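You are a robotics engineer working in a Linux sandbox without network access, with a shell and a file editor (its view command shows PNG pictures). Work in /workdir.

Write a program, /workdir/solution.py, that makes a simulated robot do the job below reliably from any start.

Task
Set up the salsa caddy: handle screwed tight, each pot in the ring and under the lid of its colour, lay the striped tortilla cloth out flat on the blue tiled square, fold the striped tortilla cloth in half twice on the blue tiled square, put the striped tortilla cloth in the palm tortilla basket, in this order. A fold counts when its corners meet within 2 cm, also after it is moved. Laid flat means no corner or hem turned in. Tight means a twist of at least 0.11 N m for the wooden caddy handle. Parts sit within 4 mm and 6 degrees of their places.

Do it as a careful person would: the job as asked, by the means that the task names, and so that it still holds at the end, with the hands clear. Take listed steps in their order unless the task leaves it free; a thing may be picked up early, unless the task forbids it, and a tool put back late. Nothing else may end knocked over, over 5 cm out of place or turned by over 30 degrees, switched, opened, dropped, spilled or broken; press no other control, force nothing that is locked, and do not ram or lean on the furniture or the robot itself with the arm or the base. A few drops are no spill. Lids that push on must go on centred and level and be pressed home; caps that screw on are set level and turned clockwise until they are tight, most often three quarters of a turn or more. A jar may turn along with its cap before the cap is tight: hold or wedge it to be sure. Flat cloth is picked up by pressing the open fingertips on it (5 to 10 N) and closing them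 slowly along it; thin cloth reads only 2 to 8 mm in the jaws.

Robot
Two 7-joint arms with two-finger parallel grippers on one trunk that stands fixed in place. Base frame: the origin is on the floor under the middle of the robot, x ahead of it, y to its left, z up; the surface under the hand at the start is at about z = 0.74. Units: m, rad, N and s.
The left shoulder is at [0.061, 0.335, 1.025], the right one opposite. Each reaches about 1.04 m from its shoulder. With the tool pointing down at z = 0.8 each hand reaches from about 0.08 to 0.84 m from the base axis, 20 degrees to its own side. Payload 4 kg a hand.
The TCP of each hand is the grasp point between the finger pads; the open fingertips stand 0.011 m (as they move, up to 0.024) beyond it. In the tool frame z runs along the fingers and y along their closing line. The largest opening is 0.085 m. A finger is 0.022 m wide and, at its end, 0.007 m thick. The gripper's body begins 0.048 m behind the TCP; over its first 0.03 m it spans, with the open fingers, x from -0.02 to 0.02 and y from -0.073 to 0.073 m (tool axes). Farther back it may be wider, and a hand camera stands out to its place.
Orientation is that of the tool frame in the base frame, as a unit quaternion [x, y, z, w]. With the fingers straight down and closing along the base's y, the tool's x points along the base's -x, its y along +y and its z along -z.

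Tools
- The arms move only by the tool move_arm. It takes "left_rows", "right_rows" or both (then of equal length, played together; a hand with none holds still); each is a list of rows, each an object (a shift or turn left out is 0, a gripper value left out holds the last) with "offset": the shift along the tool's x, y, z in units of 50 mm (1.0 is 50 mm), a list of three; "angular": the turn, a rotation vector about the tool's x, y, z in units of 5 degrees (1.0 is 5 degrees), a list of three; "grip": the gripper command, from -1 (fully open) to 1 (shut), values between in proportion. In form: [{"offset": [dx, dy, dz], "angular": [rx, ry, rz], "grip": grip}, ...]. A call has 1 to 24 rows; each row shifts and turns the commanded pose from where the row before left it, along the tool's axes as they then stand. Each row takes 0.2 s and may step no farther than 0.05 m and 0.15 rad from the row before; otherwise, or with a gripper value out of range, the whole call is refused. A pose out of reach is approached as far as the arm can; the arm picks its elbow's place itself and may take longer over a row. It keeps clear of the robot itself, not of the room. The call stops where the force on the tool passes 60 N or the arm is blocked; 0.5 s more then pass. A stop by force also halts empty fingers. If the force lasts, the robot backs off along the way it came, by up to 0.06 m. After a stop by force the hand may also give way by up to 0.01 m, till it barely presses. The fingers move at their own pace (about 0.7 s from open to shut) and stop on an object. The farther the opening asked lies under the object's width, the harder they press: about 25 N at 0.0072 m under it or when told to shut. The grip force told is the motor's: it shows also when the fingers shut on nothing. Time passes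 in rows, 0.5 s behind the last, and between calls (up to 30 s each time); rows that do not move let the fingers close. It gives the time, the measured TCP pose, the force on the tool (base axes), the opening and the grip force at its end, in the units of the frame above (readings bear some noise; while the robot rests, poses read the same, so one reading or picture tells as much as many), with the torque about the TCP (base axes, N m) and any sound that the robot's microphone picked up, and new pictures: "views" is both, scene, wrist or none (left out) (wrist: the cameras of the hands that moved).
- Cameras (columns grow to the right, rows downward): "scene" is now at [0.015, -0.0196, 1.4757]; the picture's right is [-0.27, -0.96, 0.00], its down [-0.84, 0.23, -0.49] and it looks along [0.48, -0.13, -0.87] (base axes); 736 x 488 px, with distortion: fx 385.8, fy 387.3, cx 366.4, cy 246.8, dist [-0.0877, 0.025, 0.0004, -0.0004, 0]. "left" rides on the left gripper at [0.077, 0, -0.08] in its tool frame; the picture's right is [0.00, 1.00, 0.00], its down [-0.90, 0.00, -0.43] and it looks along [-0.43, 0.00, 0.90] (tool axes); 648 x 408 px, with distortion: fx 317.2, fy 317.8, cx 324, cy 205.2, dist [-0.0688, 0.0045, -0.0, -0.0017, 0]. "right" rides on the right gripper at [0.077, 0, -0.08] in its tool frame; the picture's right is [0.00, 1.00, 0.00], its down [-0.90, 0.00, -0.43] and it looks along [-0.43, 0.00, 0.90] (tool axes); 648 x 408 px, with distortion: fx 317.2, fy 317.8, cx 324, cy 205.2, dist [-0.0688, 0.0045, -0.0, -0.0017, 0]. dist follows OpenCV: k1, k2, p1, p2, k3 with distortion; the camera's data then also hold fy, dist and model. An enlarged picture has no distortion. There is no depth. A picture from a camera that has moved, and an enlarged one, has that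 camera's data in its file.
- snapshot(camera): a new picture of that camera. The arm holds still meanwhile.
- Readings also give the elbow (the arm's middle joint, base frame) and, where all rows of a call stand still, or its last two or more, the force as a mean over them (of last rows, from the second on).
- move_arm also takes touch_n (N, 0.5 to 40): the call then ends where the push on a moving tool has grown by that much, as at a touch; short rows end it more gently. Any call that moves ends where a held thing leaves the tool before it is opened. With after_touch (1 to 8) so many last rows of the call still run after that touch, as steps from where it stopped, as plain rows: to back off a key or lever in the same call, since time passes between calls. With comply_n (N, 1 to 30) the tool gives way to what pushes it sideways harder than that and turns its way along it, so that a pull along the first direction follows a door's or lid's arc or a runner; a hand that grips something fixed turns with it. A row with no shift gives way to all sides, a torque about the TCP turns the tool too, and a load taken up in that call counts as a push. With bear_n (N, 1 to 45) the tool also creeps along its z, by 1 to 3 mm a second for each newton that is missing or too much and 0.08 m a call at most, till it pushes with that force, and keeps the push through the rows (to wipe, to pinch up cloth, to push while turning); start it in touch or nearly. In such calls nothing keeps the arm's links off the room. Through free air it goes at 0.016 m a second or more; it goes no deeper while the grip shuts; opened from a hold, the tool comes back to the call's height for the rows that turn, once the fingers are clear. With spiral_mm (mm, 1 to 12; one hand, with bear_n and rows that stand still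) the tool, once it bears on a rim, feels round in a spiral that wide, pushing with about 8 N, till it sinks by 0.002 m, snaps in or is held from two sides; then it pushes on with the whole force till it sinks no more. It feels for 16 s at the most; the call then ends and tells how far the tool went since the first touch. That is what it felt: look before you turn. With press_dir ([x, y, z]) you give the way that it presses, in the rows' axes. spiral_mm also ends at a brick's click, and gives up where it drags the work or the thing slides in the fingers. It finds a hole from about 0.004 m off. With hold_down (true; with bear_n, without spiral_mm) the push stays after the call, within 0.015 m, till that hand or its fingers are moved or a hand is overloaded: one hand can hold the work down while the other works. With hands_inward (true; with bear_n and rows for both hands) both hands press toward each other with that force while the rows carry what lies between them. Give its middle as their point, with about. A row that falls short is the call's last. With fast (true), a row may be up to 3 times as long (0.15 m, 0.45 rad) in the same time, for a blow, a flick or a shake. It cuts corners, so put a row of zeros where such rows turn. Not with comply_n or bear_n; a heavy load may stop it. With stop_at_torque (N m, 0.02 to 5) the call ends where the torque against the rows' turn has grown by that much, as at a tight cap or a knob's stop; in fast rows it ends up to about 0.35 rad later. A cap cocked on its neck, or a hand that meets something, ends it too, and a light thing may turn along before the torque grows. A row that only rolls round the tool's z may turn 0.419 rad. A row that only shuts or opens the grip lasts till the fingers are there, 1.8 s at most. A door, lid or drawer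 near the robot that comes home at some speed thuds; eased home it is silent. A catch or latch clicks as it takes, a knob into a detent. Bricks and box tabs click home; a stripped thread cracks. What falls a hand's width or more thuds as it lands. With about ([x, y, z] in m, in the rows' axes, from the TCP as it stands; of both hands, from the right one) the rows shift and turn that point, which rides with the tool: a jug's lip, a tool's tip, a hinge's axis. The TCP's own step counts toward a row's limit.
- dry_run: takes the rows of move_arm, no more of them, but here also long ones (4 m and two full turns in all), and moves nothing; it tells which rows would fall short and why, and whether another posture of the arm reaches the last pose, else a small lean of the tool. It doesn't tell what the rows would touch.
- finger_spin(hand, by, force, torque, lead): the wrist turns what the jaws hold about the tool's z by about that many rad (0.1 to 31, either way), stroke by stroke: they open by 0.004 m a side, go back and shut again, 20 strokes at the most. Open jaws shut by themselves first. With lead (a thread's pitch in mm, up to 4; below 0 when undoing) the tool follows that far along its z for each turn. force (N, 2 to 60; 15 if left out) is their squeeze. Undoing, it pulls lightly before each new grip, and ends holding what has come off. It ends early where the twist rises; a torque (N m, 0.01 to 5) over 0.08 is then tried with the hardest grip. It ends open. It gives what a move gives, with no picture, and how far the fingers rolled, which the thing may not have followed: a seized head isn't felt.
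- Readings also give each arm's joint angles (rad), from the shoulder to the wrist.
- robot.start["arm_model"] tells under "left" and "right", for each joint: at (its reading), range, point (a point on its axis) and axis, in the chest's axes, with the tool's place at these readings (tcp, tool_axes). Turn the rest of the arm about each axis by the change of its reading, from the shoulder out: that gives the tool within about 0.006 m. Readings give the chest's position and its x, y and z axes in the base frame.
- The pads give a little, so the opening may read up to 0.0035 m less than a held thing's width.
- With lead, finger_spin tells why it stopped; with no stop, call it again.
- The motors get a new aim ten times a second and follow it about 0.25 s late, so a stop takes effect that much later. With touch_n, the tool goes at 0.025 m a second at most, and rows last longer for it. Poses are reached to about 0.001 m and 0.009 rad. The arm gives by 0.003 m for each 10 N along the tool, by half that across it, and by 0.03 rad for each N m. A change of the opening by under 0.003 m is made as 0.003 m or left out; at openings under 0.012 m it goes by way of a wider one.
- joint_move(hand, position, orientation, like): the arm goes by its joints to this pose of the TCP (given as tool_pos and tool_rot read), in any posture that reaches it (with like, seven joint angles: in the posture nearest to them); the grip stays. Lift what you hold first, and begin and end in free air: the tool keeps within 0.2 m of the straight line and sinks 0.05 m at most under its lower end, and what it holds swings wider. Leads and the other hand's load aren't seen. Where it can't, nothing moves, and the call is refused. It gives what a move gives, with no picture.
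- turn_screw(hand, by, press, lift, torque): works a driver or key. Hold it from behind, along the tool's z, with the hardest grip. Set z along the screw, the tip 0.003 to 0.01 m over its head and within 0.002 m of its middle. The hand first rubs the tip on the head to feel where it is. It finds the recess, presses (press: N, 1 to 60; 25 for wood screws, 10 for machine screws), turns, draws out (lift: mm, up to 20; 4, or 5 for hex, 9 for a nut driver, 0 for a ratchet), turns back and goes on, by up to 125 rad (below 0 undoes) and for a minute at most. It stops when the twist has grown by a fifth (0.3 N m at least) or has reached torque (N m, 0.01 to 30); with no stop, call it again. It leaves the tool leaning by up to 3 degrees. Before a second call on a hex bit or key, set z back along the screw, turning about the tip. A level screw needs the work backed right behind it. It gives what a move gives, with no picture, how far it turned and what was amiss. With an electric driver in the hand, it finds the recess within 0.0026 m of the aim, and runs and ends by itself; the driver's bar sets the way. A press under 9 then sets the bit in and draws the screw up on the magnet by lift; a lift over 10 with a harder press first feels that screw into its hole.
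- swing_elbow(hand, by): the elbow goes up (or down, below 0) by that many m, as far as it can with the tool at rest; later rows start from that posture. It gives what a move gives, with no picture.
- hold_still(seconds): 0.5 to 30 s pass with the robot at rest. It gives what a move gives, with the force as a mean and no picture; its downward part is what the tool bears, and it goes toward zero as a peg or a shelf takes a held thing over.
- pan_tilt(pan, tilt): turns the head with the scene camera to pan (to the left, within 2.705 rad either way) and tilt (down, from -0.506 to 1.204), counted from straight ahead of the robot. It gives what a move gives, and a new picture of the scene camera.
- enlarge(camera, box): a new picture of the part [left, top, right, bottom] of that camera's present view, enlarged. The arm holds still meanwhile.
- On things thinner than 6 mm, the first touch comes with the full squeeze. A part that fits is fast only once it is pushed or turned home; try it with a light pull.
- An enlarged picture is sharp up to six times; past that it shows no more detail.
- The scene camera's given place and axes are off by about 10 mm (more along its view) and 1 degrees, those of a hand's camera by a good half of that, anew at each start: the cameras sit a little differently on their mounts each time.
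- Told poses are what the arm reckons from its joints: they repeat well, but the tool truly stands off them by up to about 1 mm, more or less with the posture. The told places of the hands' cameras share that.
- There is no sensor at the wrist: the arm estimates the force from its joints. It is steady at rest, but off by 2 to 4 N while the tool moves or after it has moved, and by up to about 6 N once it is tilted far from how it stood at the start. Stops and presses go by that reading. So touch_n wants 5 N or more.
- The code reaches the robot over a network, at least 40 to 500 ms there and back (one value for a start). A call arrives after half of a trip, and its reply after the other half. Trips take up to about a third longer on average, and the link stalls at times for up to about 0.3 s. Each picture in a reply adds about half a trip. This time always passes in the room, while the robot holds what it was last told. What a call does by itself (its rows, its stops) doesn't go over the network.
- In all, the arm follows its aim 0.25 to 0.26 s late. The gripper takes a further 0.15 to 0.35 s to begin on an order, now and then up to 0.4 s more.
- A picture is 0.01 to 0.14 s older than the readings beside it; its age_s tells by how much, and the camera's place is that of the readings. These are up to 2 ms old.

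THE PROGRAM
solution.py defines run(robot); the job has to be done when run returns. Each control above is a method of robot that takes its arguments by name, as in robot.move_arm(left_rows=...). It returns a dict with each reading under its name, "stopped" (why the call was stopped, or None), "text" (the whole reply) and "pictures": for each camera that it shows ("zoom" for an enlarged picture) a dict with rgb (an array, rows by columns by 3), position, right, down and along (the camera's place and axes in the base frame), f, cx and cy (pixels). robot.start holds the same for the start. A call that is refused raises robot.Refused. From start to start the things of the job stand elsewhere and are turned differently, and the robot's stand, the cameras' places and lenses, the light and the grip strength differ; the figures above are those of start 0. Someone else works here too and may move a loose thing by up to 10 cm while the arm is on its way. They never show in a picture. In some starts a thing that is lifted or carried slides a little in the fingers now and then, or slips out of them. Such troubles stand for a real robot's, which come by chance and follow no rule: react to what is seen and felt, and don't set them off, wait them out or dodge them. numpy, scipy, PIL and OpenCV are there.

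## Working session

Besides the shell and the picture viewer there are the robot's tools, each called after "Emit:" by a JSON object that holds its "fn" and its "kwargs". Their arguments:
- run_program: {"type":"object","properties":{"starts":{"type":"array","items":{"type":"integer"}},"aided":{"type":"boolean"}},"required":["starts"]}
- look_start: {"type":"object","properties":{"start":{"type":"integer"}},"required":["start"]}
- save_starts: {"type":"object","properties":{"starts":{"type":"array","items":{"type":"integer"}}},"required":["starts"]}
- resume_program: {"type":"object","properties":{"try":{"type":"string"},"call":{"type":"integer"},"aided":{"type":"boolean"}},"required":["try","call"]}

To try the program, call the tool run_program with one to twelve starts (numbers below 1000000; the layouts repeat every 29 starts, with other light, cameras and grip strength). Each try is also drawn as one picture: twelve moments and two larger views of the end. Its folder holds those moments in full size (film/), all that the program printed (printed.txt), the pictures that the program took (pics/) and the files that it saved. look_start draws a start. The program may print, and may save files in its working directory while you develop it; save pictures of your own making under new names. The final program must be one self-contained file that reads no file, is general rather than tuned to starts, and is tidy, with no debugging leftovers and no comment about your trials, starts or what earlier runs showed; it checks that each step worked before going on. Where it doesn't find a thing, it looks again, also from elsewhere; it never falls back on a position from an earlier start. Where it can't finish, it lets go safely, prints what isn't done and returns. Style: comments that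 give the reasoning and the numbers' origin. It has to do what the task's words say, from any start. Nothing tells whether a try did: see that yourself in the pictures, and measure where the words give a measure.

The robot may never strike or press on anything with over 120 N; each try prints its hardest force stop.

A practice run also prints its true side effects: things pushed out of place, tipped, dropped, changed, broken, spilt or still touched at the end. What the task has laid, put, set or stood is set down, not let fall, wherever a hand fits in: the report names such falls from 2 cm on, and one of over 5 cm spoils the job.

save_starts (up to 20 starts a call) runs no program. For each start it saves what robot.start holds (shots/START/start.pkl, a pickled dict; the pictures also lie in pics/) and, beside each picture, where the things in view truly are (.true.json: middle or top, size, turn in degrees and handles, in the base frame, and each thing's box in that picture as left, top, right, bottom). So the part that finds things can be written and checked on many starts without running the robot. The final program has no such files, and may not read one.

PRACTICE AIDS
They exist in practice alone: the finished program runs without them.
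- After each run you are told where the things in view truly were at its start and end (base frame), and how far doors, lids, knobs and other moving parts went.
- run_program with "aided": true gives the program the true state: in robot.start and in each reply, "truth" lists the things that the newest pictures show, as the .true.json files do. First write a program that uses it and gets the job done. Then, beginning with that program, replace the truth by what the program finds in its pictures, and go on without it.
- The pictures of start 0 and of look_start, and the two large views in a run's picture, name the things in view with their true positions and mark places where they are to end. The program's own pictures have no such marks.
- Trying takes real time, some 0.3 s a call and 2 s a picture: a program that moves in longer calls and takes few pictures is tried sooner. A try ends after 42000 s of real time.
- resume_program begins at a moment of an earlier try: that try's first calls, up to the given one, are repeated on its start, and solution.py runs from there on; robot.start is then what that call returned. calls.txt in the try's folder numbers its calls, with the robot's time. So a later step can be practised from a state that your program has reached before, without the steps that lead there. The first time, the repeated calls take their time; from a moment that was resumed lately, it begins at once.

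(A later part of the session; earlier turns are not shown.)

```bash
cd /workdir/dev && cat src/60_cloth.py
```

```text
# ---------------------------------------------------------------- the cloth's steps

# Ways of laying hanging cloth down, as (x from where its middle is to lie, height of the fingertips).
# They begin at a shallow slope, so that the lower hem is dragged into trailing, and go on at
# 45 degrees, at which the cloth neither slides nor piles up.
LAY_WHOLE = [(-0.18, 0.258), (-0.09, 0.218), (0.058, 0.055), (0.088, 0.025), (0.076, 0.004)]
LAY_HALF = [(-0.17, 0.175), (-0.16, 0.14), (-0.03, 0.1), (0.05, 0.017), (0.06, 0.008)]
# Into the basket the packet is drawn over the near rim, which keeps all four layers trailing.
LAY_IN_BASKET = [(-0.115, 0.2), (-0.115, 0.145), (-0.025, 0.095), (0.057, 0.022), (0.066, 0.013)]
SHAPES = [(CLOTH, CLOTH), (CLOTH, CLOTH / 2), (CLOTH / 2, CLOTH / 2)]       # after 0, 1 and 2 folds


class ClothJob:
    """Spreads the cloth on the square, folds it twice and puts it in the basket."""

    def __init__(self, rig, square, caddy_centre):
        self.rig, self.square = rig, square
        self.stand_back()
        self.beside = [Block(Frame(caddy_centre), 2 * radius, radius, height)       # base with pots, knobs, handle
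                       for radius, height in ((BASE_RADIUS, 0.065), (0.073, 0.085), (0.015, 0.143))]
        self.beside += find_board(rig.zoom(square.world((-0.08, -0.3)), 0.22), square)
        # The cloth has 0.027 m to spare on each side of the square; use them to leave the fingers room.
        hem = square.world(np.linspace((-CLOTH / 2, -CLOTH / 2), (CLOTH / 2, -CLOTH / 2), 30))
        crowding = 0.045 - min(block.outside(hem).min() for block in self.beside)
        self.spot = Frame(square.world((0, np.clip(crowding, 0, 0.014))), square.yaw)
        note("board", [(square.local(b.frame.centre), b.straight) for b in self.beside[3:]], crowding)
        self.basket = None
        self.lead = np.zeros(2)     # the side at which the hem that was held last has come to lie

    @property
    def blocks(self):
        """What the hands must keep off: also all that stands 0.055 m or more behind the square."""
        return self.beside + [self.basket, Block(Frame(self.square.world((0.53, 0)), self.square.yaw), 0.6, 0, 0.27)]

    # ---- looking

    def stand_back(self):
        """Take both hands out of the head's view of the square."""
        rig = self.rig
        if min(rig.pos(hand)[2] for hand in HANDS) < TABLE + 0.19:
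            rig.move(Leg({hand: within_reach(hand, *rig.raised(hand, 0.2)) for hand in HANDS}))
        rig.move(Leg({hand: reaching(hand, above((0.46, 0.6 * self.square.centre[1] + 0.38 * SIDE[hand]), 0.31), np.pi)
                      for hand in HANDS}))
        for hand in HANDS:
            rig.unwind(hand)

    def views_of(self, xy):
        """Views of a place left of the square: the head's, then the left hand's from two sides."""
        yield self.rig.zoom(xy, 0.3)
        for shift in (0.0, 0.08):
            yield self.rig.look_from("left", xy + (shift, -shift), 0.45)

    def look_at_basket(self):
        near = self.square.world((-0.06, 0.32))
        for view in self.views_of(near):
            self.basket = find_basket(view, near)
            if self.basket:
                return
        raise Trouble("the basket was not seen")

    def look(self):
        """The cloth on and about the square, or None if it is not there."""
        self.stand_back()
        view = self.rig.zoom(self.square.world((0.02, 0.02)), 0.29)
        keep_look(view)
        try:
            return Sheet(view, Chart(self.square, (-0.21, 0.25), (-0.25, 0.3), 0.0015), self.beside)
        except Trouble:
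            return None

    def lies_with(self, sheet, folds):
        """Whether the cloth lies on the square in the shape that so many true folds give it. Layers
        that miss each other by the 2 cm allowed make a side 1 cm longer."""
        return (sheet is not None and np.abs(sheet.sides - 2 * SHAPES[folds]).max() < (0.01 if folds else 0.016)
                and sheet.blunt.max() < 0.01 + 0.002 * folds and sheet.open > 0.96 / 2 ** folds
                and np.abs(self.square.local(sheet.edge)).max() < SQUARE / 2)

    def lies_in_basket(self):
        self.stand_back()
        view = self.rig.look_from("left", self.basket.frame.centre, 0.33)
        keep_look(view)
        try:
            sheet = Sheet(view, Chart(self.basket.frame, (-0.14, 0.14), (-0.14, 0.14), 0.0015), (), 0.01, fabric_on_weave)
        except Trouble:
            return False
        note_sheet(self, sheet)
        return np.abs(sheet.sides - CLOTH / 2).max() < 0.02 and self.basket.outside(sheet.edge).max() < 0.005

    # ---- spreading

    def trail(self, xy, yaw, opening=PINCH):
        """Hang the cloth up by one place and drag it down across the square, which draws a corner out behind."""
        rig, hand = self.rig, "left"
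        rig.move(Leg({hand: tips_at(hand, xy, 0.17, yaw)}, opening=opening), Leg({hand: tips_at(hand, xy, 0.014, yaw)}, 0.12))
        if not pinch(rig, {hand: tips_at(hand, xy, 0, yaw)}):
            raise Trouble("the pinch got no cloth")
        rig.go(hand, tips_at(hand, xy + 0.1 * (self.spot.centre - xy), 0.32, yaw), 0.18)
        self.drag_down(hand)

    def drag_down(self, hand):
        start, end = self.spot.world([(-0.15, -0.07), (0.12, 0.1)])
        yaw = np.pi - 0.6 * SIDE[hand]
        self.rig.move(Leg({hand: tips_at(hand, self.spot.world((0.03, 0.08)), 0.41, yaw)}, 0.18),
                      Leg({hand: tips_at(hand, start, 0.39, yaw)}, 0.12))
        check_hold(self.rig, [hand])
        self.rig.move(*(Leg({hand: tips_at(hand, start + share * (end - start), 0.39 - 0.38 * share, yaw)}, 0.15)
                        for share in (0.25, 0.5, 0.75, 1)))
        self.rig.move(Leg({hand: None}, opening=PINCH, rows=4), Leg({hand: tips_at(hand, end, 0.2, yaw)}, 0.15))

    def trail_by_any(self, grips, opening=PINCH):
        """Trail the cloth by the first of these (place, yaw) at which the left hand has room."""
        for xy, yaw in grips:
            for turn in sorted((yaw, yaw + np.pi), key=lambda angle: abs(wrist_turn("left", xy, angle))):
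                if room("left", tips_at("left", xy, 0, turn), self.blocks) > 0.012 and abs(wrist_turn("left", xy, turn)) < 2.7:
                    return self.trail(xy, turn, opening)
        raise Trouble("there is no room for a hand at the cloth")

    def fetch(self):
        """Bring the cloth to the square from wherever it lies."""
        chart = Chart(self.square, (-0.22, 0.45), (-0.3, 0.6), 0.002)
        for view in self.views_of(self.square.world((0.12, 0.33))):
            stripes = find_stripes(view, chart, 0.03)
            if stripes is not None:
                break
        else:
            raise Trouble("the cloth was not seen")
        # Seen from straight above, the heap's unknown height no longer shifts it.
        closer = find_stripes(self.rig.look_from("left", stripes.mean(axis=0), 0.33), chart, 0.03)
        stripes = stripes if closer is None else closer
        middle = stripes.mean(axis=0) + 0.015 * unit(self.square.centre - stripes.mean(axis=0))
        self.trail_by_any(((xy, np.pi) for xy in [middle] + sorted(stripes[::10], key=lambda xy: dist(xy, middle))), 0.05)

    def plan_spread(self, places, inward):
        """The pair that takes the cloth by two places, and the direction (+1: away from the robot)
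        in which it is then laid: the held hem goes first, so that its tuck opens outward."""
        plans = []
        for left, right in (places, places[::-1]):
            start = station(left, right)
            way = -np.sign(toward(start[2]) @ inward)
            if abs(start[2]) < 1.9:
                route = stations(self.spot, start[3], [(-0.19 * way, 0.3), (0.12 * way, 0.004)])
                plans.append((Pair(self.rig, self.blocks, [start] + route), way))
        return max(plans, key=lambda plan: plan[0].margin + 0.002 * plan[1])

    def spread(self, pair, way):
        """Hang the cloth up by two places, draw it taut between them and lay it down on the square."""
        rig, span = self.rig, pair.place[3]
        pair.come_down()
        if not pair.pinch(pair.place):
            pair.slide(pair.place, opening=(0.004, PINCH), rows=6)
            pair.leave()
            raise Trouble("a pinch got no cloth")
        hang = np.hypot(CLOTH, CLOTH - span)        # down to the farthest corner
        pair.lift(0.16, stations(self.spot, span, [(-0.04 * way, hang + 0.02)])[0])
        if span < CLOTH - 0.055:
            taut = pair.glide([altered(pair.place, CLOTH - 0.04)], 0.025, touch_n=5)
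            span = dist(*(rig.pos(hand) + fingertips(0) * rig.rot(hand)[:, 2] for hand in HANDS)) - 0.01 * taut
            note("stretched", taut, span, [rig.opening(hand) for hand in HANDS])
            check_hold(rig, HANDS)
            pair.glide([altered(pair.place, span)])
        pair.glide(stations(self.spot, span, [(way * x, z) for x, z in [(-0.19, hang - 0.008)] + LAY_WHOLE]))
        check_hold(rig, HANDS)
        # The last step back has brushed the hem outward. Opening on the table, and moving on and
        # apart meanwhile, draws the pinched ridge out flat.
        pair.slide(stations(self.spot, span + 0.008, [(0.12 * way, 0.004)])[0], 8, opening=(0.004, PINCH), rows=8)
        pair.leave()

    def plan_stretch(self, sheet, side):
        """The pair that presses on the outermost 8 mm at both ends of a hem, and the station at
        which it has that hem taut, and drawn out toward its place on the square."""
        first, second = sheet.corners[side], sheet.corners[(side + 1) % 4]
        hem = Frame(first, heading(second - first))
        local = hem.local(sheet.edge)
        reach = local[np.abs(local[:, 1]) < 0.016, 0]
        low, high = reach.min(), reach.max()
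        places = hem.world([(low - 0.003, 0.012), (high + 0.003, 0.012)])
        shares = 0.003 + np.maximum([low, dist(first, second) - high], 0)       # the blunter end goes farther
        apart = np.clip(CLOTH + 0.006 - (high - low), 0.012, 0.045) * shares / shares.sum() * [-1, 1]
        short = CLOTH / 2 - 0.012 - (places - self.spot.centre) @ toward(self.spot.yaw + (side + 1) * np.pi / 2)
        goals = places + np.outer(apart, hem.axes[0]) - np.outer(np.maximum(short, 0.002), hem.axes[1])
        routes = [[station(*places[::order]), station(*goals[::order])] for order in (1, -1)]
        return max(((Pair(self.rig, self.blocks, route), route[1]) for route in routes if abs(route[0][2]) < 1.9),
                   key=lambda plan: plan[0].margin)

    def stretch(self, sheet, done):
        """Stretch the shortest hem that is not yet `done`. That pulls out pleats, and the kinks that
        pinches leave near corners, which no hanging undoes. Returns whether there was one to stretch."""
        lack = CLOTH - np.linalg.norm(sheet.ends - np.roll(sheet.ends, -1, axis=0), axis=1)
        beyond = [np.max((self.spot.centre - sheet.ends) @ toward(self.spot.yaw + (side + 1) * np.pi / 2)) - CLOTH / 2
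                  for side in range(4)]
        need = np.maximum(lack, np.subtract(beyond, 0.006))
        for side in np.argsort(-need):
            if need[side] > 0.014 and side not in done:        # a smooth hem measures up to 0.012 short
                done.add(side)
                pair, end = self.plan_stretch(sheet, side)
                note("act", "S%d:%d%s" % (side, need[side] * 1000, "" if pair.margin > 0.002 else "x"))
                if pair.margin > 0.002:
                    pair.come_down(0.005)
                    pair.slide(end, 9)
                    pair.leave()
                    return True
        return False

    def uncurl(self, sheet, done):
        """A pinch can leave a corner locked in a curl, which no hanging undoes either. If it curls
        upward, its tip stands free at the corner's mirror image in the crease: one hand takes it
        there and draws it out, while the other holds the cloth. Returns whether there was one to try."""
        rig = self.rig
        for number in np.argsort(-sheet.blunt):
            corner, depth = sheet.corners[number], sheet.blunt[number]
            if not 0.01 < depth < 0.045 or ("corner", number) in done:
                continue
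            done.add(("corner", number))
            inward = unit(sheet.ends[number] - corner)
            hold = corner + 0.21 * unit(inward + unit(sheet.centre - corner))
            way = (2 * depth - 0.004, np.clip(depth / 4, 0.004, 0.007)), (depth, 0.6 * depth), (-0.01, 0.006)
            routes = [[station(*[corner + along * inward, hold][::order], height) for along, height in way] for order in (1, -1)]
            pair, route, (puller, holder) = max(
                ((Pair(rig, self.blocks, route), route, hands) for route, hands in zip(routes, (HANDS, HANDS[::-1]))
                 if abs(route[0][2]) < 1.9), key=lambda plan: plan[0].margin)
            note("act", "U%d:%d%s" % (number, depth * 1000, "" if pair.margin > 0.002 else "x"))
            if pair.margin > 0.002:
                pair.come_down()
                rig.move(Leg({puller: None}, opening=(PINCH, 0), rows=8), Leg({puller: None}, rows=2))
                note("act", "%.1f" % (rig.opening(puller) * 1000))
                if rig.opening(puller) > HELD and pinch(rig, {holder: pair.stand(route[0])[1][holder]}):
                    done -= set(range(4))
                    with contextlib.suppress(Slipped):      # taut cloth leaves the jaws at about 4 N
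                        pair.glide(route[1:], 0.08)
                pair.let_go(PINCH)
                return True
        return False

    def open_further(self, sheet, chance):
        """Spread the cloth by its best handhold, or trail it if it has none. The hem that was held
        last may lie turned in, which can't be told by its looks; its marks are lowered. `chance`
        blurs the marks, so that a choice which leads nowhere is not made for ever."""
        luck = np.random.default_rng(len(sheet.edge))
        holds = [(mark + 0.2 * min(self.lead @ inward, 0) + chance * luck.normal(), places, inward)
                 for mark, places, inward in sheet.handholds()]
        least, self.lead = 0.42 + 2 * chance * luck.random(), np.zeros(2)
        for mark, places, inward in sorted(holds, key=lambda hold: -hold[0])[:5]:
            if mark > least and dist(*places) > 0.075:
                pair, way = self.plan_spread(places, inward)
                note("hold", mark, self.square.local(places).tolist(), way, pair.margin)
                if pair.margin > 0.004:
                    self.lead = way * self.spot.axes[0]
                    return self.spread(pair, way)
        tips = sorted(sheet.tips, key=lambda tip: -tip.true - 4 * dist(tip.point, sheet.centre) + 2 * chance * luck.normal())
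        note("trail")
        return self.trail_by_any([(tip.point + 0.055 * tip.inward, heading(tip.inward) + np.pi / 2) for tip in tips]
                                 + [(sheet.centre, np.pi)])

    def flatten(self):
        best, idle, done = 0, 0, set()
        for _ in range(ROUNDS):
            sheet = self.look()
            self.look_at_basket()
            note_sheet(self, sheet)
            try:
                if sheet is None or np.abs(self.square.local(sheet.centre)).max() > SQUARE / 2:
                    self.fetch()
                elif sheet.open > 0.85 and (sheet.blunt.max() < 0.025 and self.stretch(sheet, done) or self.uncurl(sheet, done)):
                    continue
                elif self.lies_with(sheet, 0):
                    return sheet
                else:
                    best, idle = (sheet.open, 0) if sheet.open > best + 0.03 or idle > 4 else (best, idle + 1)
                    done.clear()
                    self.open_further(sheet, 0.03 + idle * (0.1 if sheet.open < 0.75 else 0.03))
            except Trouble as trouble:
                print(f"flatten: {trouble}")
                self.recover()
        raise Trouble("the cloth did not come to lie flat")

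    def recover(self):
        """After a slip or a stop: lay down what a hand still holds, and free both hands."""
        rig = self.rig
        holding = [hand for hand in HANDS if HELD < rig.opening(hand) < 0.011 and rig.pos(hand)[2] > TABLE + 0.07][:1]
        free = [hand for hand in HANDS if hand not in holding]
        rig.move(Leg(dict.fromkeys(free), opening=PINCH, rows=4))
        rig.move(Leg({hand: within_reach(hand, *rig.raised(hand, 0.3 if holding else 0.2)) for hand in HANDS}))
        apart = np.append(rig.pos("left")[:2] - rig.pos("right")[:2], 0)
        shift = unit(apart) * max(0.0, 0.28 - np.linalg.norm(apart)) / len(free)
        rig.move(Leg({hand: within_reach(hand, *rig.shifted(hand, SIDE[hand] * shift)) for hand in free}))
        for hand in free:
            rig.home(hand)
        for hand in holding:
            self.drag_down(hand)

    # ---- folding

    def carry_doubled(self, start, frame, path, shift=(0, 0)):
        """Pinch the cloth at a station, let it hang from there, and lay it down about the frame's middle."""
        route = stations(frame, start[3], path)
        pair = Pair(self.rig, self.blocks, [start, route[0], altered(route[-1], height=0.05)])
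        pair.come_down()
        caught = pair.pinch(start + [*shift, 0, 0, 0, 0], 8)
        peek(self.rig)
        if caught:
            pair.lift(route[0][4], route[0])
            peek(self.rig)
            pair.glide(route[1:], 0.1)
            check_hold(self.rig, HANDS)
            pair.let_go(0.022)
        else:
            pair.slide(pair.place, opening=(0.004, PINCH), rows=6)
            pair.leave()

    def fold_first(self, sheet):
        """A pinch holds the cloth doubled, so a hem that is carried over comes down turned in.
        Instead the cloth is pinched on the line of the fold: its halves then hang side by side,
        and are laid down together."""
        far, near = sheet.corners[[0, 3]].mean(axis=0), sheet.corners[[1, 2]].mean(axis=0)
        inset = 0.02 * unit(near - far)
        self.carry_doubled(station(far + inset, near - inset), Frame(self.spot.centre, self.spot.yaw - np.pi / 2), LAY_HALF)

    def fold_second(self, sheet):
        """The left side is the open one, where both layers must be well in the pinch."""
        left, right = sheet.corners[[0, 1]].mean(axis=0), sheet.corners[[2, 3]].mean(axis=0)
        across = unit(right - left)
        self.carry_doubled(station(left + 0.026 * across, right - 0.016 * across), self.spot, LAY_HALF)

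    def put_away(self, sheet):
        """Take the packet by its last fold. The inner fingers stay in place while the outer ones
        push the fold up against them, so that the layers don't slide on each other."""
        self.look_at_basket()
        left, _, _, right = sheet.corners
        across = unit(left - right)
        start = station(left - 0.022 * across, right + 0.018 * across)
        start[:2] -= 0.003 * toward(start[2])
        self.carry_doubled(start, self.basket.frame, LAY_IN_BASKET, -0.017 * toward(start[2]))

    def do(self):
        """The three steps. A missed pinch leaves the cloth as it was, and is tried again."""
        try:
            sheet = self.flatten()
            for folds, step in enumerate((self.fold_first, self.fold_second, self.put_away)):
                if not self.lies_with(sheet, folds):
                    raise Trouble(f"the corners do not meet after fold {folds}")
                for _ in range(3):
                    step(sheet)
                    sheet = self.look()
                    note_sheet(self, sheet)
                    if not self.lies_with(sheet, folds):
                        break
            if not self.lies_in_basket():
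                raise Trouble("the cloth is not seen folded in the basket")
        except Trouble:
            self.recover()
            raise
```

```bash
cd /workdir/dev && cat src/00_head.py src/20_motion.py src/90_main.py
```

```text
"""Set up the salsa caddy, then spread, fold and put away the tortilla cloth."""
import contextlib
import functools
import itertools

import cv2
import numpy as np
from scipy import ndimage
from scipy.optimize import least_squares
from scipy.spatial.transform import Rotation

cv2.setNumThreads(1)

TABLE = 0.74                # height of the work top, from the task
UP = np.array([0.0, 0.0, 1.0])
HANDS = ("left", "right")
SIDE = {"left": 1, "right": -1}


class Trouble(Exception):
    """A step did not work; the message says what was seen or felt."""


class Slipped(Trouble):
    """What a hand held has left it."""


class FellShort(Trouble):
    """An arm did not get all the way to a pose."""


# ---------------------------------------------------------------- geometry

def unit(v):
    v = np.asarray(v, float)
    return v / np.maximum(np.linalg.norm(v, axis=-1, keepdims=True), 1e-12)


def dist(a, b):
    """Distance in the plane of the table."""
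    return float(np.hypot(a[0] - b[0], a[1] - b[1]))


def heading(v):
    return float(np.arctan2(v[1], v[0]))


def toward(angle):
    return np.array([np.cos(angle), np.sin(angle)])


def wrap(angle, period=2 * np.pi):
    return (angle + period / 2) % period - period / 2


def above(xy, height):
    """The point that stands `height` over the table at xy."""
    xy = np.asarray(xy, float)[..., :2]
    return np.concatenate([xy, np.full(xy.shape[:-1] + (1,), TABLE + height)], axis=-1)


def turned(rotvec):
    return Rotation.from_rotvec(rotvec).as_matrix()


def rotvec_of(matrix):
    return Rotation.from_matrix(matrix).as_rotvec()


def swing(a, b):
    """Rotation vector of the shortest turn that takes direction a to b."""
    axis = np.cross(a, b)
    return unit(axis) * np.arctan2(np.linalg.norm(axis), np.dot(a, b))


class Frame:
    """A place and a turn on the table."""

    def __init__(self, centre, yaw=0.0):
        self.centre, self.yaw = np.array(centre[:2], float), float(yaw)
        self.axes = np.array([toward(yaw), toward(yaw + np.pi / 2)])

    def world(self, local):
        return self.centre + np.asarray(local, float) @ self.axes

    def local(self, point):
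        return (np.asarray(point, float)[..., :2] - self.centre) @ self.axes.T


class Chart:
    """A map of a part of the table: rows run along the frame's x, columns along its y."""

    def __init__(self, frame, x_range, y_range, cell):
        self.frame, self.cell = frame, cell
        self.origin = np.array([x_range[0], y_range[0]])
        grid = np.meshgrid(np.arange(*x_range, cell), np.arange(*y_range, cell), indexing="ij")
        self.xy = frame.world(np.stack(grid, axis=-1)).astype(np.float32)

    def point(self, row_col):
        return self.frame.world(self.origin + np.asarray(row_col, float) * self.cell)

    def index(self, point):
        return (self.frame.local(point) - self.origin) / self.cell

    def read(self, layer, points):
        """Values of a layer of this chart at points of the table; 0 outside it."""
        where = np.moveaxis(self.index(points), -1, 0)
        return ndimage.map_coordinates(layer.astype(np.float32, copy=False), where, order=1)


def disc(radius):
    return cv2.getStructuringElement(cv2.MORPH_ELLIPSE, (2 * radius + 1, 2 * radius + 1))


def opened(mask, radius):
    return cv2.morphologyEx(mask.astype(np.uint8), cv2.MORPH_OPEN, disc(radius)) > 0


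def closed(mask, radius):
    return cv2.morphologyEx(mask.astype(np.uint8), cv2.MORPH_CLOSE, disc(radius)) > 0


def grown(mask, radius):
    return cv2.dilate(mask.astype(np.uint8), disc(radius)) > 0


def main_blob(mask, weight=None):
    """The connected part of a mask that holds the most weight (the most cells, if none)."""
    labels, count = ndimage.label(mask)
    if count == 0:
        return mask
    sums = ndimage.sum(mask if weight is None else weight, labels, np.arange(1, count + 1))
    return labels == 1 + np.argmax(sums)


def outline(mask):
    """(row, column) points round the largest blob of a mask."""
    contours, _ = cv2.findContours(mask.astype(np.uint8), cv2.RETR_EXTERNAL, cv2.CHAIN_APPROX_NONE)
    return max(contours, key=cv2.contourArea)[:, 0, ::-1]


def bounding_box(points, near_yaw=0.0):
    """Smallest rectangle round points: its frame (within 45 degrees of near_yaw) and its sides."""
    _, _, angle = cv2.minAreaRect(np.asarray(points * 1000, np.float32))
    frame = Frame((0, 0), near_yaw + wrap(np.radians(angle) - near_yaw, np.pi / 2))
    local = frame.local(points)
    low, high = local.min(axis=0), local.max(axis=0)
    return Frame(frame.world((low + high) / 2), frame.yaw), high - low


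# ---------------------------------------------------------------- arms

OPEN = 0.085                # largest opening of a gripper
ROW_TIME = 0.2
CAMERA_AT = np.array([0.077, 0.0, -0.08])       # a hand's camera, in its tool frame
SHOULDER = {hand: np.array([0.06, 0.33 * SIDE[hand], 1.025]) for hand in HANDS}
WRIST_BACK = 0.31           # from the TCP back to the wrist's bend (arm_model)
WRIST_RANGE = (0.26, 0.725)     # from the shoulder: the elbow's ends give 0.243 and 0.735


def pointing_down(yaw, lean=(0, 0, 0)):
    """Tool orientation with the fingers down and closing across the direction `yaw`. The camera
    stands on the side opposite to `yaw` and looks that way. `lean` is a further rotation vector."""
    return turned(lean) @ turned(yaw * UP) @ np.diag([-1.0, 1.0, -1.0])


def fingertips(opening):
    """How far the fingertips stand beyond the TCP: they swing on 57 mm links, from 0.024 m shut
    to 0.011 m open."""
    return 0.024 - 0.057 + np.sqrt(0.057 ** 2 - ((opening - 0.012) / 2) ** 2)


def yaw_and_lean(rot):
    lean = swing(-UP, rot[:, 2])
    return heading(-(turned(-lean) @ rot)[:, 0]), lean


def wrist_turn(hand, pos, yaw):
    """About how far from the middle of its range (+-3.05) the last joint stands at this yaw."""
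    return wrap(yaw - np.pi - heading(np.asarray(pos)[:2] - SHOULDER[hand][:2]))


def within_reach(hand, place, rot, carried=(0, 0, 0), level_jaws=False):
    """The pose that has the tool's point `carried` at `place`, leaning from `rot` only as far as
    the arm's reach demands. With level_jaws it leans about the closing line, so that both
    fingertips stay at one height."""
    axis = rot[:, 1] if level_jaws else unit(np.cross(place - SHOULDER[hand], UP))
    angles = np.arange(-90, 91) * 0.01
    rots = turned(angles[:, None] * axis) @ rot
    reach = np.linalg.norm(place - rots @ np.add(carried, (0, 0, WRIST_BACK)) - SHOULDER[hand], axis=1)
    best = rots[np.argmin(1000 * np.abs(reach - np.clip(reach, *WRIST_RANGE)) + np.abs(angles))]
    return place - best @ carried, best


def reaching(hand, pos, yaw, lean=(0, 0, 0)):
    return within_reach(hand, pos, pointing_down(yaw, lean))


def looking(hand, eye, yaw=np.pi, lean=(0, 0, 0)):
    """The pose that puts the hand's camera at `eye`. Tipped by 0.25 rad, the part of its picture
    that the fingers leave free is centred on what lies straight below; `lean` turns it from there."""
    return within_reach(hand, eye, pointing_down(yaw, lean) @ turned([0, 0.25, 0]), CAMERA_AT)


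class Leg:
    """One straight stretch of a move. poses: {hand: (position, orientation) or None to stay};
    opening: of those hands' jaws, set at once, or (from, to) to go there evenly."""

    def __init__(self, poses, speed=0.22, opening=None, rows=1):
        self.poses, self.speed, self.opening, self.rows = poses, speed, opening, rows


class Rig:
    """The robot's controls, in terms of poses in the base frame."""

    def __init__(self, robot):
        self.robot, self.state = robot, robot.start
        self.mounts = {camera: np.zeros(6) for camera in ("scene",) + HANDS}
        self.head = robot.start["pictures"].get("scene")

    def call(self, control, **arguments):
        try:
            reply = getattr(self.robot, control)(**arguments)
        except self.robot.Refused as refusal:
            raise Trouble(f"{control} was refused: {refusal}") from None
        if "left_tool_pos" in reply:
            self.state = reply
        return reply

    def pos(self, hand):
        return np.array(self.state[f"{hand}_tool_pos"])

    def rot(self, hand):
        return Rotation.from_quat(self.state[f"{hand}_tool_rot"]).as_matrix()

    def opening(self, hand):
        return self.state[f"{hand}_opening"]

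    def force(self, hand):
        return np.array(self.state.get(f"{hand}_mean force", self.state[f"{hand}_ft_force"]))

    def shifted(self, hand, shift):
        return self.pos(hand) + shift, self.rot(hand)

    def raised(self, hand, height):
        """The present pose, moved up to `height` over the table if it is lower."""
        return self.shifted(hand, UP * max(0.0, TABLE + height - self.pos(hand)[2]))

    def rows(self, legs):
        """The rows of move_arm for these legs. Position, yaw and lean change evenly, and the yaw
        goes the way round that stays within the last joint's range."""
        hands = [hand for hand in HANDS if any(hand in leg.poses for leg in legs)]
        rows, now = {hand: [] for hand in hands}, {}
        for hand in hands:
            pos, (yaw, lean) = self.pos(hand), yaw_and_lean(self.rot(hand))
            by_joint = np.pi + heading(pos - SHOULDER[hand]) - SIDE[hand] * self.state[f"{hand}_joint angles"][6]
            now[hand] = np.concatenate([pos, [by_joint + wrap(yaw - by_joint)], lean])
        for leg in legs:
            goal, count = dict(now), leg.rows
            for hand, pose in leg.poses.items():
                if pose is None:
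                    continue
                yaw, lean = yaw_and_lean(pose[1])
                middle = np.pi + heading(pose[0] - SHOULDER[hand])
                yaw = now[hand][3] + wrap(yaw - now[hand][3])
                if abs(yaw - middle) > np.pi and abs(yaw - now[hand][3]) > 0.3:
                    yaw = middle + wrap(yaw - middle)
                goal[hand] = np.concatenate([pose[0], [yaw], lean])
                change = goal[hand] - now[hand]
                # The wrist keeps to the speed too: a quick lean swings the elbow, and the tool strays.
                way = max(np.linalg.norm(change[:3]), WRIST_BACK * np.linalg.norm(change[4:]))
                count = max(count, way / (leg.speed * ROW_TIME), np.linalg.norm(change[3:]) / 0.13)     # 0.15 rad is allowed
            count = int(np.ceil(count))
            for hand in hands:
                steps = np.linspace(now[hand], goal[hand], count + 1)
                for number, (a, b) in enumerate(zip(steps, steps[1:]), 1):
                    rot = pointing_down(a[3], a[4:])
                    row = {"offset": (rot.T @ (b[:3] - a[:3]) / 0.05).tolist(),
                           "angular": (rotvec_of(rot.T @ pointing_down(b[3], b[4:])) / np.radians(5)).tolist()}
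                    if leg.opening is not None and hand in leg.poses:
                        first, last = np.broadcast_to(leg.opening, 2)
                        width = first + (last - first) * number / count
                        row["grip"] = float(np.clip(1 - 2 * width / OPEN, -1, 1))
                    rows[hand].append(row)
            now = goal
        return rows

    def move(self, *legs, **options):
        """Run the legs. Returns whether a stop that was asked for (touch_n, stop_at_torque)
        ended them; any other stop, or a pose out of reach, raises Trouble."""
        rows = self.rows(legs)
        for first in range(0, len(next(iter(rows.values()))), 24):
            reply = self.call("move_arm", **{f"{hand}_rows": part[first:first + 24] for hand, part in rows.items()},
                              **options)
            if reply["stopped"] and "asked" in reply["stopped"]:
                return True
            if reply["stopped"]:
                raise (Slipped if "left the tool" in reply["stopped"] else Trouble)(reply["stopped"])
            if "out of reach" in reply["text"]:
                raise FellShort("a pose was out of reach")
        return False

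    def go(self, hand, pose=None, speed=0.22, opening=None, rows=1, **options):
        return self.move(Leg({hand: pose}, speed, opening, rows), **options)

    def home(self, hand):
        """High up beside the work, the elbow straight up, the last joint in mid-range."""
        if self.pos(hand)[2] < TABLE + 0.22:
            self.go(hand, reaching(hand, above(self.pos(hand), 0.24), *yaw_and_lean(self.rot(hand))))
        self.call("joint_move", hand=hand, position=[0.46, 0.40 * SIDE[hand], TABLE + 0.31],
                  orientation=Rotation.from_matrix(pointing_down(np.pi)).as_quat().tolist(),
                  like=[-0.17, 0.27, 0.0, 1.55, 0.0, 1.3, 0.17])

    def unwind(self, hand):
        """Work close to the shoulder winds the first joints up toward their ends; undo that."""
        angles = self.state[f"{hand}_joint angles"]
        if abs(angles[0]) > 1.5 or abs(angles[2]) > 0.7:
            self.home(hand)

    def snap(self, camera):
        return View(self.call("snapshot", camera=camera)["pictures"][camera], camera, self.mounts[camera])

    def look_from(self, hand, xy, height, yaw=np.pi, lean=(0, 0, 0)):
        """The view of a hand's camera from this place, or from as near to it as the arm gets."""
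        with contextlib.suppress(FellShort):
            self.go(hand, looking(hand, above(xy, height), yaw, lean), opening=OPEN)
        return self.snap(hand)

    def turn_head(self, xy):
        """Aim the scene camera, which stands 0.74 m over the table, at a point on it."""
        tilt = min(np.arctan2(0.74, np.hypot(*xy[:2])), 1.2)
        self.head = self.call("pan_tilt", pan=heading(xy), tilt=float(tilt))["pictures"]["scene"]
        return View(self.head, "scene", self.mounts["scene"])

    def zoom(self, xy, radius):
        """The scene camera's enlarged view of the table within `radius` of xy."""
        ring = above(xy[:2] + radius * toward(np.arange(8) * np.pi / 4).T, 0.02)
        pixels = View(self.head, "scene", self.mounts["scene"]).project(ring)
        size = np.array(self.head["rgb"].shape[1::-1])
        low, high = np.clip(pixels.min(axis=0), 0, size - 60), np.clip(pixels.max(axis=0), 60, size)
        box = [int(value) for value in (*low, *high)]
        return View(self.call("enlarge", camera="scene", box=box)["pictures"]["zoom"], "scene", self.mounts["scene"])


# ---------------------------------------------------------------- the job

def find_workplace(rig):
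    """Find the tiled square with the head, then use its stars to calibrate all three cameras."""
    for hand in HANDS:
        rig.home(hand)
    for aim in ((0.5, 0.0), (0.5, 0.25), (0.5, -0.25), (0.8, 0.0)):
        square = find_square(rig.turn_head(np.array(aim)))
        if square:
            break
    else:
        raise Trouble("the blue tiled square was not seen")
    rig.turn_head(square.world((0, 0.05)))
    views = [rig.zoom(square.centre, 0.25)]
    for hand in HANDS:
        views += [rig.look_from(hand, square.world((x, y * SIDE[hand])), height, np.pi + turn * SIDE[hand])
                  for x, y, height, turn in ((0, 0.03, 0.4, 1.57), (0, 0.15, 0.36, 0), (0.04, 0, 0.3, 0),
                                             (0, -0.15, 0.36, 0), (0, 0, 0.4, -1.57))]
        rig.home(hand)
    square, rig.mounts = calibrate(views, square)
    return square


def persist(step, *arguments, tries=4):
    """Run a step, which looks anew each time, until it works."""
    for left in range(tries - 1, -1, -1):
        try:
            return step(*arguments)
        except Trouble as trouble:
            print(f"{step.__name__}: {trouble}")
            if not left:
                raise


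def run(robot):
    rig = Rig(robot)
    undone = ["handle", *(f"{colour} {kind}" for kind in ("pot", "lid") for colour in COLOURS), "cloth"]
    try:
        square = persist(find_workplace, rig)
        caddy = Caddy(rig, square)
        persist(caddy.mount_handle)
        undone.remove("handle")
        for colour, kind in itertools.product(persist(caddy.order), ("pot", "lid")):
            persist(caddy.place, kind, colour)
            undone.remove(f"{colour} {kind}")
        rig.home(caddy.hand)
        persist(ClothJob(rig, square, caddy.layout.stud).do)
        undone.remove("cloth")
    except Trouble:
        print("Not done:", ", ".join(undone))
    for hand in HANDS:
        rig.go(hand, opening=OPEN)
        rig.home(hand)
```

```bash
cd /workdir/dev && cat dbg.py full.py z7.py w5.py resumed.py build.py | cut -c1-220; cat ed.py
```

```text
# ---- debug wrapper (development only)
import time as _time, pickle as _pickle, builtins as _b, traceback as _tb
np.set_printoptions(precision=4,suppress=True,linewidth=200)
TRUTH={}
def log(*a):
    with open('out.txt','a') as f: _b.print(*a,file=f)
_call=Rig.call
_n=[0]; _t0=_time.time()
def _note(r,name,args):
    for x in r.get('truth') or []: TRUTH[x['name']]=x
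    with open('log.pkl','ab') as f:
        _pickle.dump((_n[0],name,{k:v for k,v in r.items() if k!='pictures'}),f)
def _dcall(self,control,**k):
    t=_time.time()
    try: r=_call(self,control,**k)
    except Trouble as e:
        log('   REFUSED',control,e); raise
    _n[0]+=1
    _note(r,control,k)
    if 'left_tool_pos' in r and control not in('snapshot','enlarge'):
        hs=[h for h in HANDS if h+'_rows' in k or k.get('hand')==h]
        extra=[l for l in r['text'].split('\n') if not l.startswith(('left_','right_','chest','head','clock','truth','stopped','left joints allow','right joints allow'))]
        opts={a:b for a,b in k.items() if not a.endswith('_rows') and a not in('position','orientation','like')}
        log(f"  #{_n[0]} {control} t={r['clock']} real={_time.time()-_t0:.0f}",opts or '',*[f"{h[0]}[{len(k.get(h+'_rows',()))}] p={r[h+'_tool_pos']} F={r[h+'_ft_force']} Mz={r[h+'_moment'][2]} o={r[h+'_opening']} g={r[h
    else: log(f"  #{_n[0]} {control}",k.get('camera',''))
    return r
Rig.call=_dcall
_init=Rig.__init__
def _dinit(self,robot):
    _init(self,robot); _note(robot.start,'start',{})
Rig.__init__=_dinit
def keep(name,obj): _pickle.dump(obj,open(name+'.pkl','wb'))
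NAME={'red pot':'red salsa pot','green pot':'green salsa pot','white pot':'white cream pot','red lid':'red pot lid','green lid':'green pot lid','white lid':'white pot lid','brown handle':'wooden caddy handle'}
HALF={'pot':.021,'lid':.015,'handle':.062}
def perr(p):
    t=TRUTH.get(NAME.get(str(p)))
    s=f"{p} s{p.support:.2f} t{np.degrees(p.tilt):.0f}"
    return s+(f"/{t['tilt']} e{((p.at(HALF[p.kind])-t['centre'])*1e3).round(1)}" if t else f" {p.foot}")
def note(tag,*a):
    log('NOTE',tag,*[perr(x) if isinstance(x,Part) and tag!='seat' else (round(float(x),4) if isinstance(x,(float,np.floating)) else x) for x in a])
def print(*a): log('PRINT',*a)
_lay=Layout.__init__
def _dlay(self,*a):
    _lay(self,*a); t=TRUTH.get('stone caddy base')
    log('NOTE layout stud',((self.stud-t['centre'])[:2]*1e3).round(1) if t else self.stud,' | '.join(perr(t) if t.kind!='ring' else '%.2f'%t.support for t in self.tops.values()),'H %.2f'%self.handle.support,'loose',*['%s
Layout.__init__=_dlay
ROUNDS=13; _k=[0]; PEEK=False
def own(): return np.array(TRUTH['striped tortilla cloth']['own_corners'])
def keep_look(view):
    _k[0]+=1; keep('look%02d'%_k[0],('' if view.camera=='scene' else '*',view.picture,TRUTH.get('striped tortilla cloth')))
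def note_sheet(job,s):
    t=TRUTH.get('striped tortilla cloth')
    log('NOTE look',_k[0],'open %.2f sides %s blunt %s'%(s.open,(s.sides*1e3).round(),(s.blunt*1e3).round()) if s else None,*((t['lies_open'],(np.c_[job.square.local(own()),own()[:,2]-TABLE]*1000).round().astype(int).tol
def peek(rig):
    if PEEK: [rig.snap(h) for h in HANDS]
_run=run; _fw=find_workplace
def find_workplace(rig):
    sq=_fw(rig); keep('cal',(sq.centre,sq.yaw,rig.mounts,TRUTH)); return sq
_cj=ClothJob.__init__
def _dcj(self,*a):
    log('NOTE act CADDY@%d'%self_clock(a[0]))
    for n in ['stone caddy base',*NAME.values()]:
        if n in TRUTH: log('CEND',n,TRUTH[n]['centre'],TRUTH[n]['tilt'],TRUTH[n]['foot_top_z'])
    _cj(self,*a)
def self_clock(rig): return rig.state['clock']
ClothJob.__init__=_dcj
class Enough(Exception): pass
_lk=ClothJob.look; LIMIT=22
def _dlk(self):
    if _k[0]>=LIMIT: raise Enough()
    return _lk(self)
ClothJob.look=_dlk; ROUNDS=30
def run(robot):
    try: _run(robot); log('NOTE DONE')
    except Exception: log(_tb.format_exc())
    if TRUTH: o=own(); log('NOTE act END %.0f'%(1e3*np.linalg.norm(o[:,None]-o,axis=2).max()))
def run(robot):
    rig=Rig(robot)
    try:
        sq=persist(find_workplace,rig); keep('cal',(sq.centre,sq.yaw,rig.mounts,TRUTH))
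        c=ClothJob(rig,sq,np.array(TRUTH['stone caddy base']['centre'][:2]))
        c.do(); log('NOTE DONE')
    except Exception: log(_tb.format_exc())
    o=own(); log('END',TRUTH['striped tortilla cloth'],np.linalg.norm(o[:,None]-o,axis=2).max())
def tipnote(rig,sq,tag,h):
    rig.call('enlarge',camera=h,box=[174,130,474,408])
    note(tag,(sq.local(rig.pos(h))*1e3).round(),rig.opening(h),rig.force(h),(np.c_[sq.local(own()),own()[:,2]-TABLE]*1000).round().astype(int).tolist())
def turn_over(self,pair,way):
    rig,span=self.rig,pair.place[3]; way=-way
    pair.come_down(); pair.pinch(pair.place)
    hang=np.hypot(CLOTH,CLOTH-span)
    pair.lift(0.16,stations(self.spot,span,[(-0.04*way,hang+0.02)])[0])
    pair.glide(stations(self.spot,span,[(way*x,z) for x,z in [(-0.19,hang-0.008)]+LAY_WHOLE[:3]+[(.1,.03)]]))
    pair.let_go(PINCH)
def closeup(rig,sq,p,h,yaw):
    rig.go(h,within_reach(h,above(p-.11*toward(yaw),.2),pointing_down(yaw),CAMERA_AT),opening=OPEN)
    v=rig.snap(h); q=v.project(above(p,.008)[None])[0]
    rig.call('enlarge',camera=h,box=[int(q[0]-65),int(q[1]-55),int(q[0]+65),int(q[1]+55)])
def run(robot):
    rig,sq=resumed(robot)
    try:
        c=ClothJob(rig,sq,np.array(TRUTH['stone caddy base']['centre'][:2]))
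        s=c.look(); c.look_at_basket(); note_sheet(c,s)
        for which,other,light,hard,k in OPS:
            n,m=(np.argmin(np.linalg.norm(s.corners-own()[i,:2],axis=1)) for i in (which,other)); corner,d=s.corners[n],s.blunt[n]
            if d<.007: continue
            e=unit(s.corners[m]-corner); nin=unit(s.corners[(2*n-m)%4]-corner)
            P=corner+k*d*(e+nin); Q=[corner+(.2+x)*e+.014*nin for x in np.linspace(0,2.8*d+.025,4)]
            routes=[[station(*[P,q][::o]) for q in Q] for o in (1,-1)]
            pair,route,(h,o)=max(((Pair(rig,c.blocks,r),r,hs) for r,hs in zip(routes,(HANDS,HANDS[::-1])) if abs(r[0][2])<1.9),key=lambda p:p[0].margin)
            pair.come_down(.005); press(rig,HANDS,light); press(rig,[o],hard); tipnote(rig,sq,'down',h)
            for r in route[1:]:
                rig.move(Leg(level_with(rig,{o:pair.stand(r)[1][o]}),.03),bear_n=hard); tipnote(rig,sq,'pull',h); pair.place=r
            pair.leave(); s=c.look(); note_sheet(c,s)
    except Exception: log(_tb.format_exc())
OPS=[(1,0,8,30,1.1)]
def resumed(robot):
    rig=Rig(robot); square=Frame([0.5658925911109075, 0.029908974085862874],-4.9687237997521986e-05); rig.mounts={k:np.array(v) for k,v in {'scene': [-0.0023729880934096276, -0.0017753340430022274, 0.020914532477149143, 
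    keep('cal',(square.centre,square.yaw,rig.mounts,TRUTH)); rig.turn_head(square.world((0,0.05)))
    return rig,square
import glob,sys
def source(extra=()):
    return ''.join(open(f).read() for f in sorted(glob.glob('/workdir/dev/src/*.py'))).rstrip('\n')+'\n'+''.join('\n'+open(f).read() for f in extra)
if __name__=='__main__':
    open('/workdir/dev/sol.py','w').write(source())
    open('/workdir/solution.py','w').write(source(sys.argv[1:]))
    compile(open('/workdir/solution.py').read(),'solution.py','exec')
def sub(f,a,b,n=1):
    p='/workdir/dev/'+(f if '/' in f or not f[0].isdigit() else 'src/'+f); s=open(p).read()
    assert s.count(a)>=1,('missing',f,a[:60])
    assert n!=1 or s.count(a)==1,('many',f,a[:60])
    open(p,'w').write(s.replace(a,b))
def between(f,a,b,new):
    p='/workdir/dev/'+(f if '/' in f or not f[0].isdigit() else 'src/'+f); s=open(p).read()
    i=s.index(a); j=s.index(b,i+1) if b else len(s)
    open(p,'w').write(s[:i]+new+s[j:])
```

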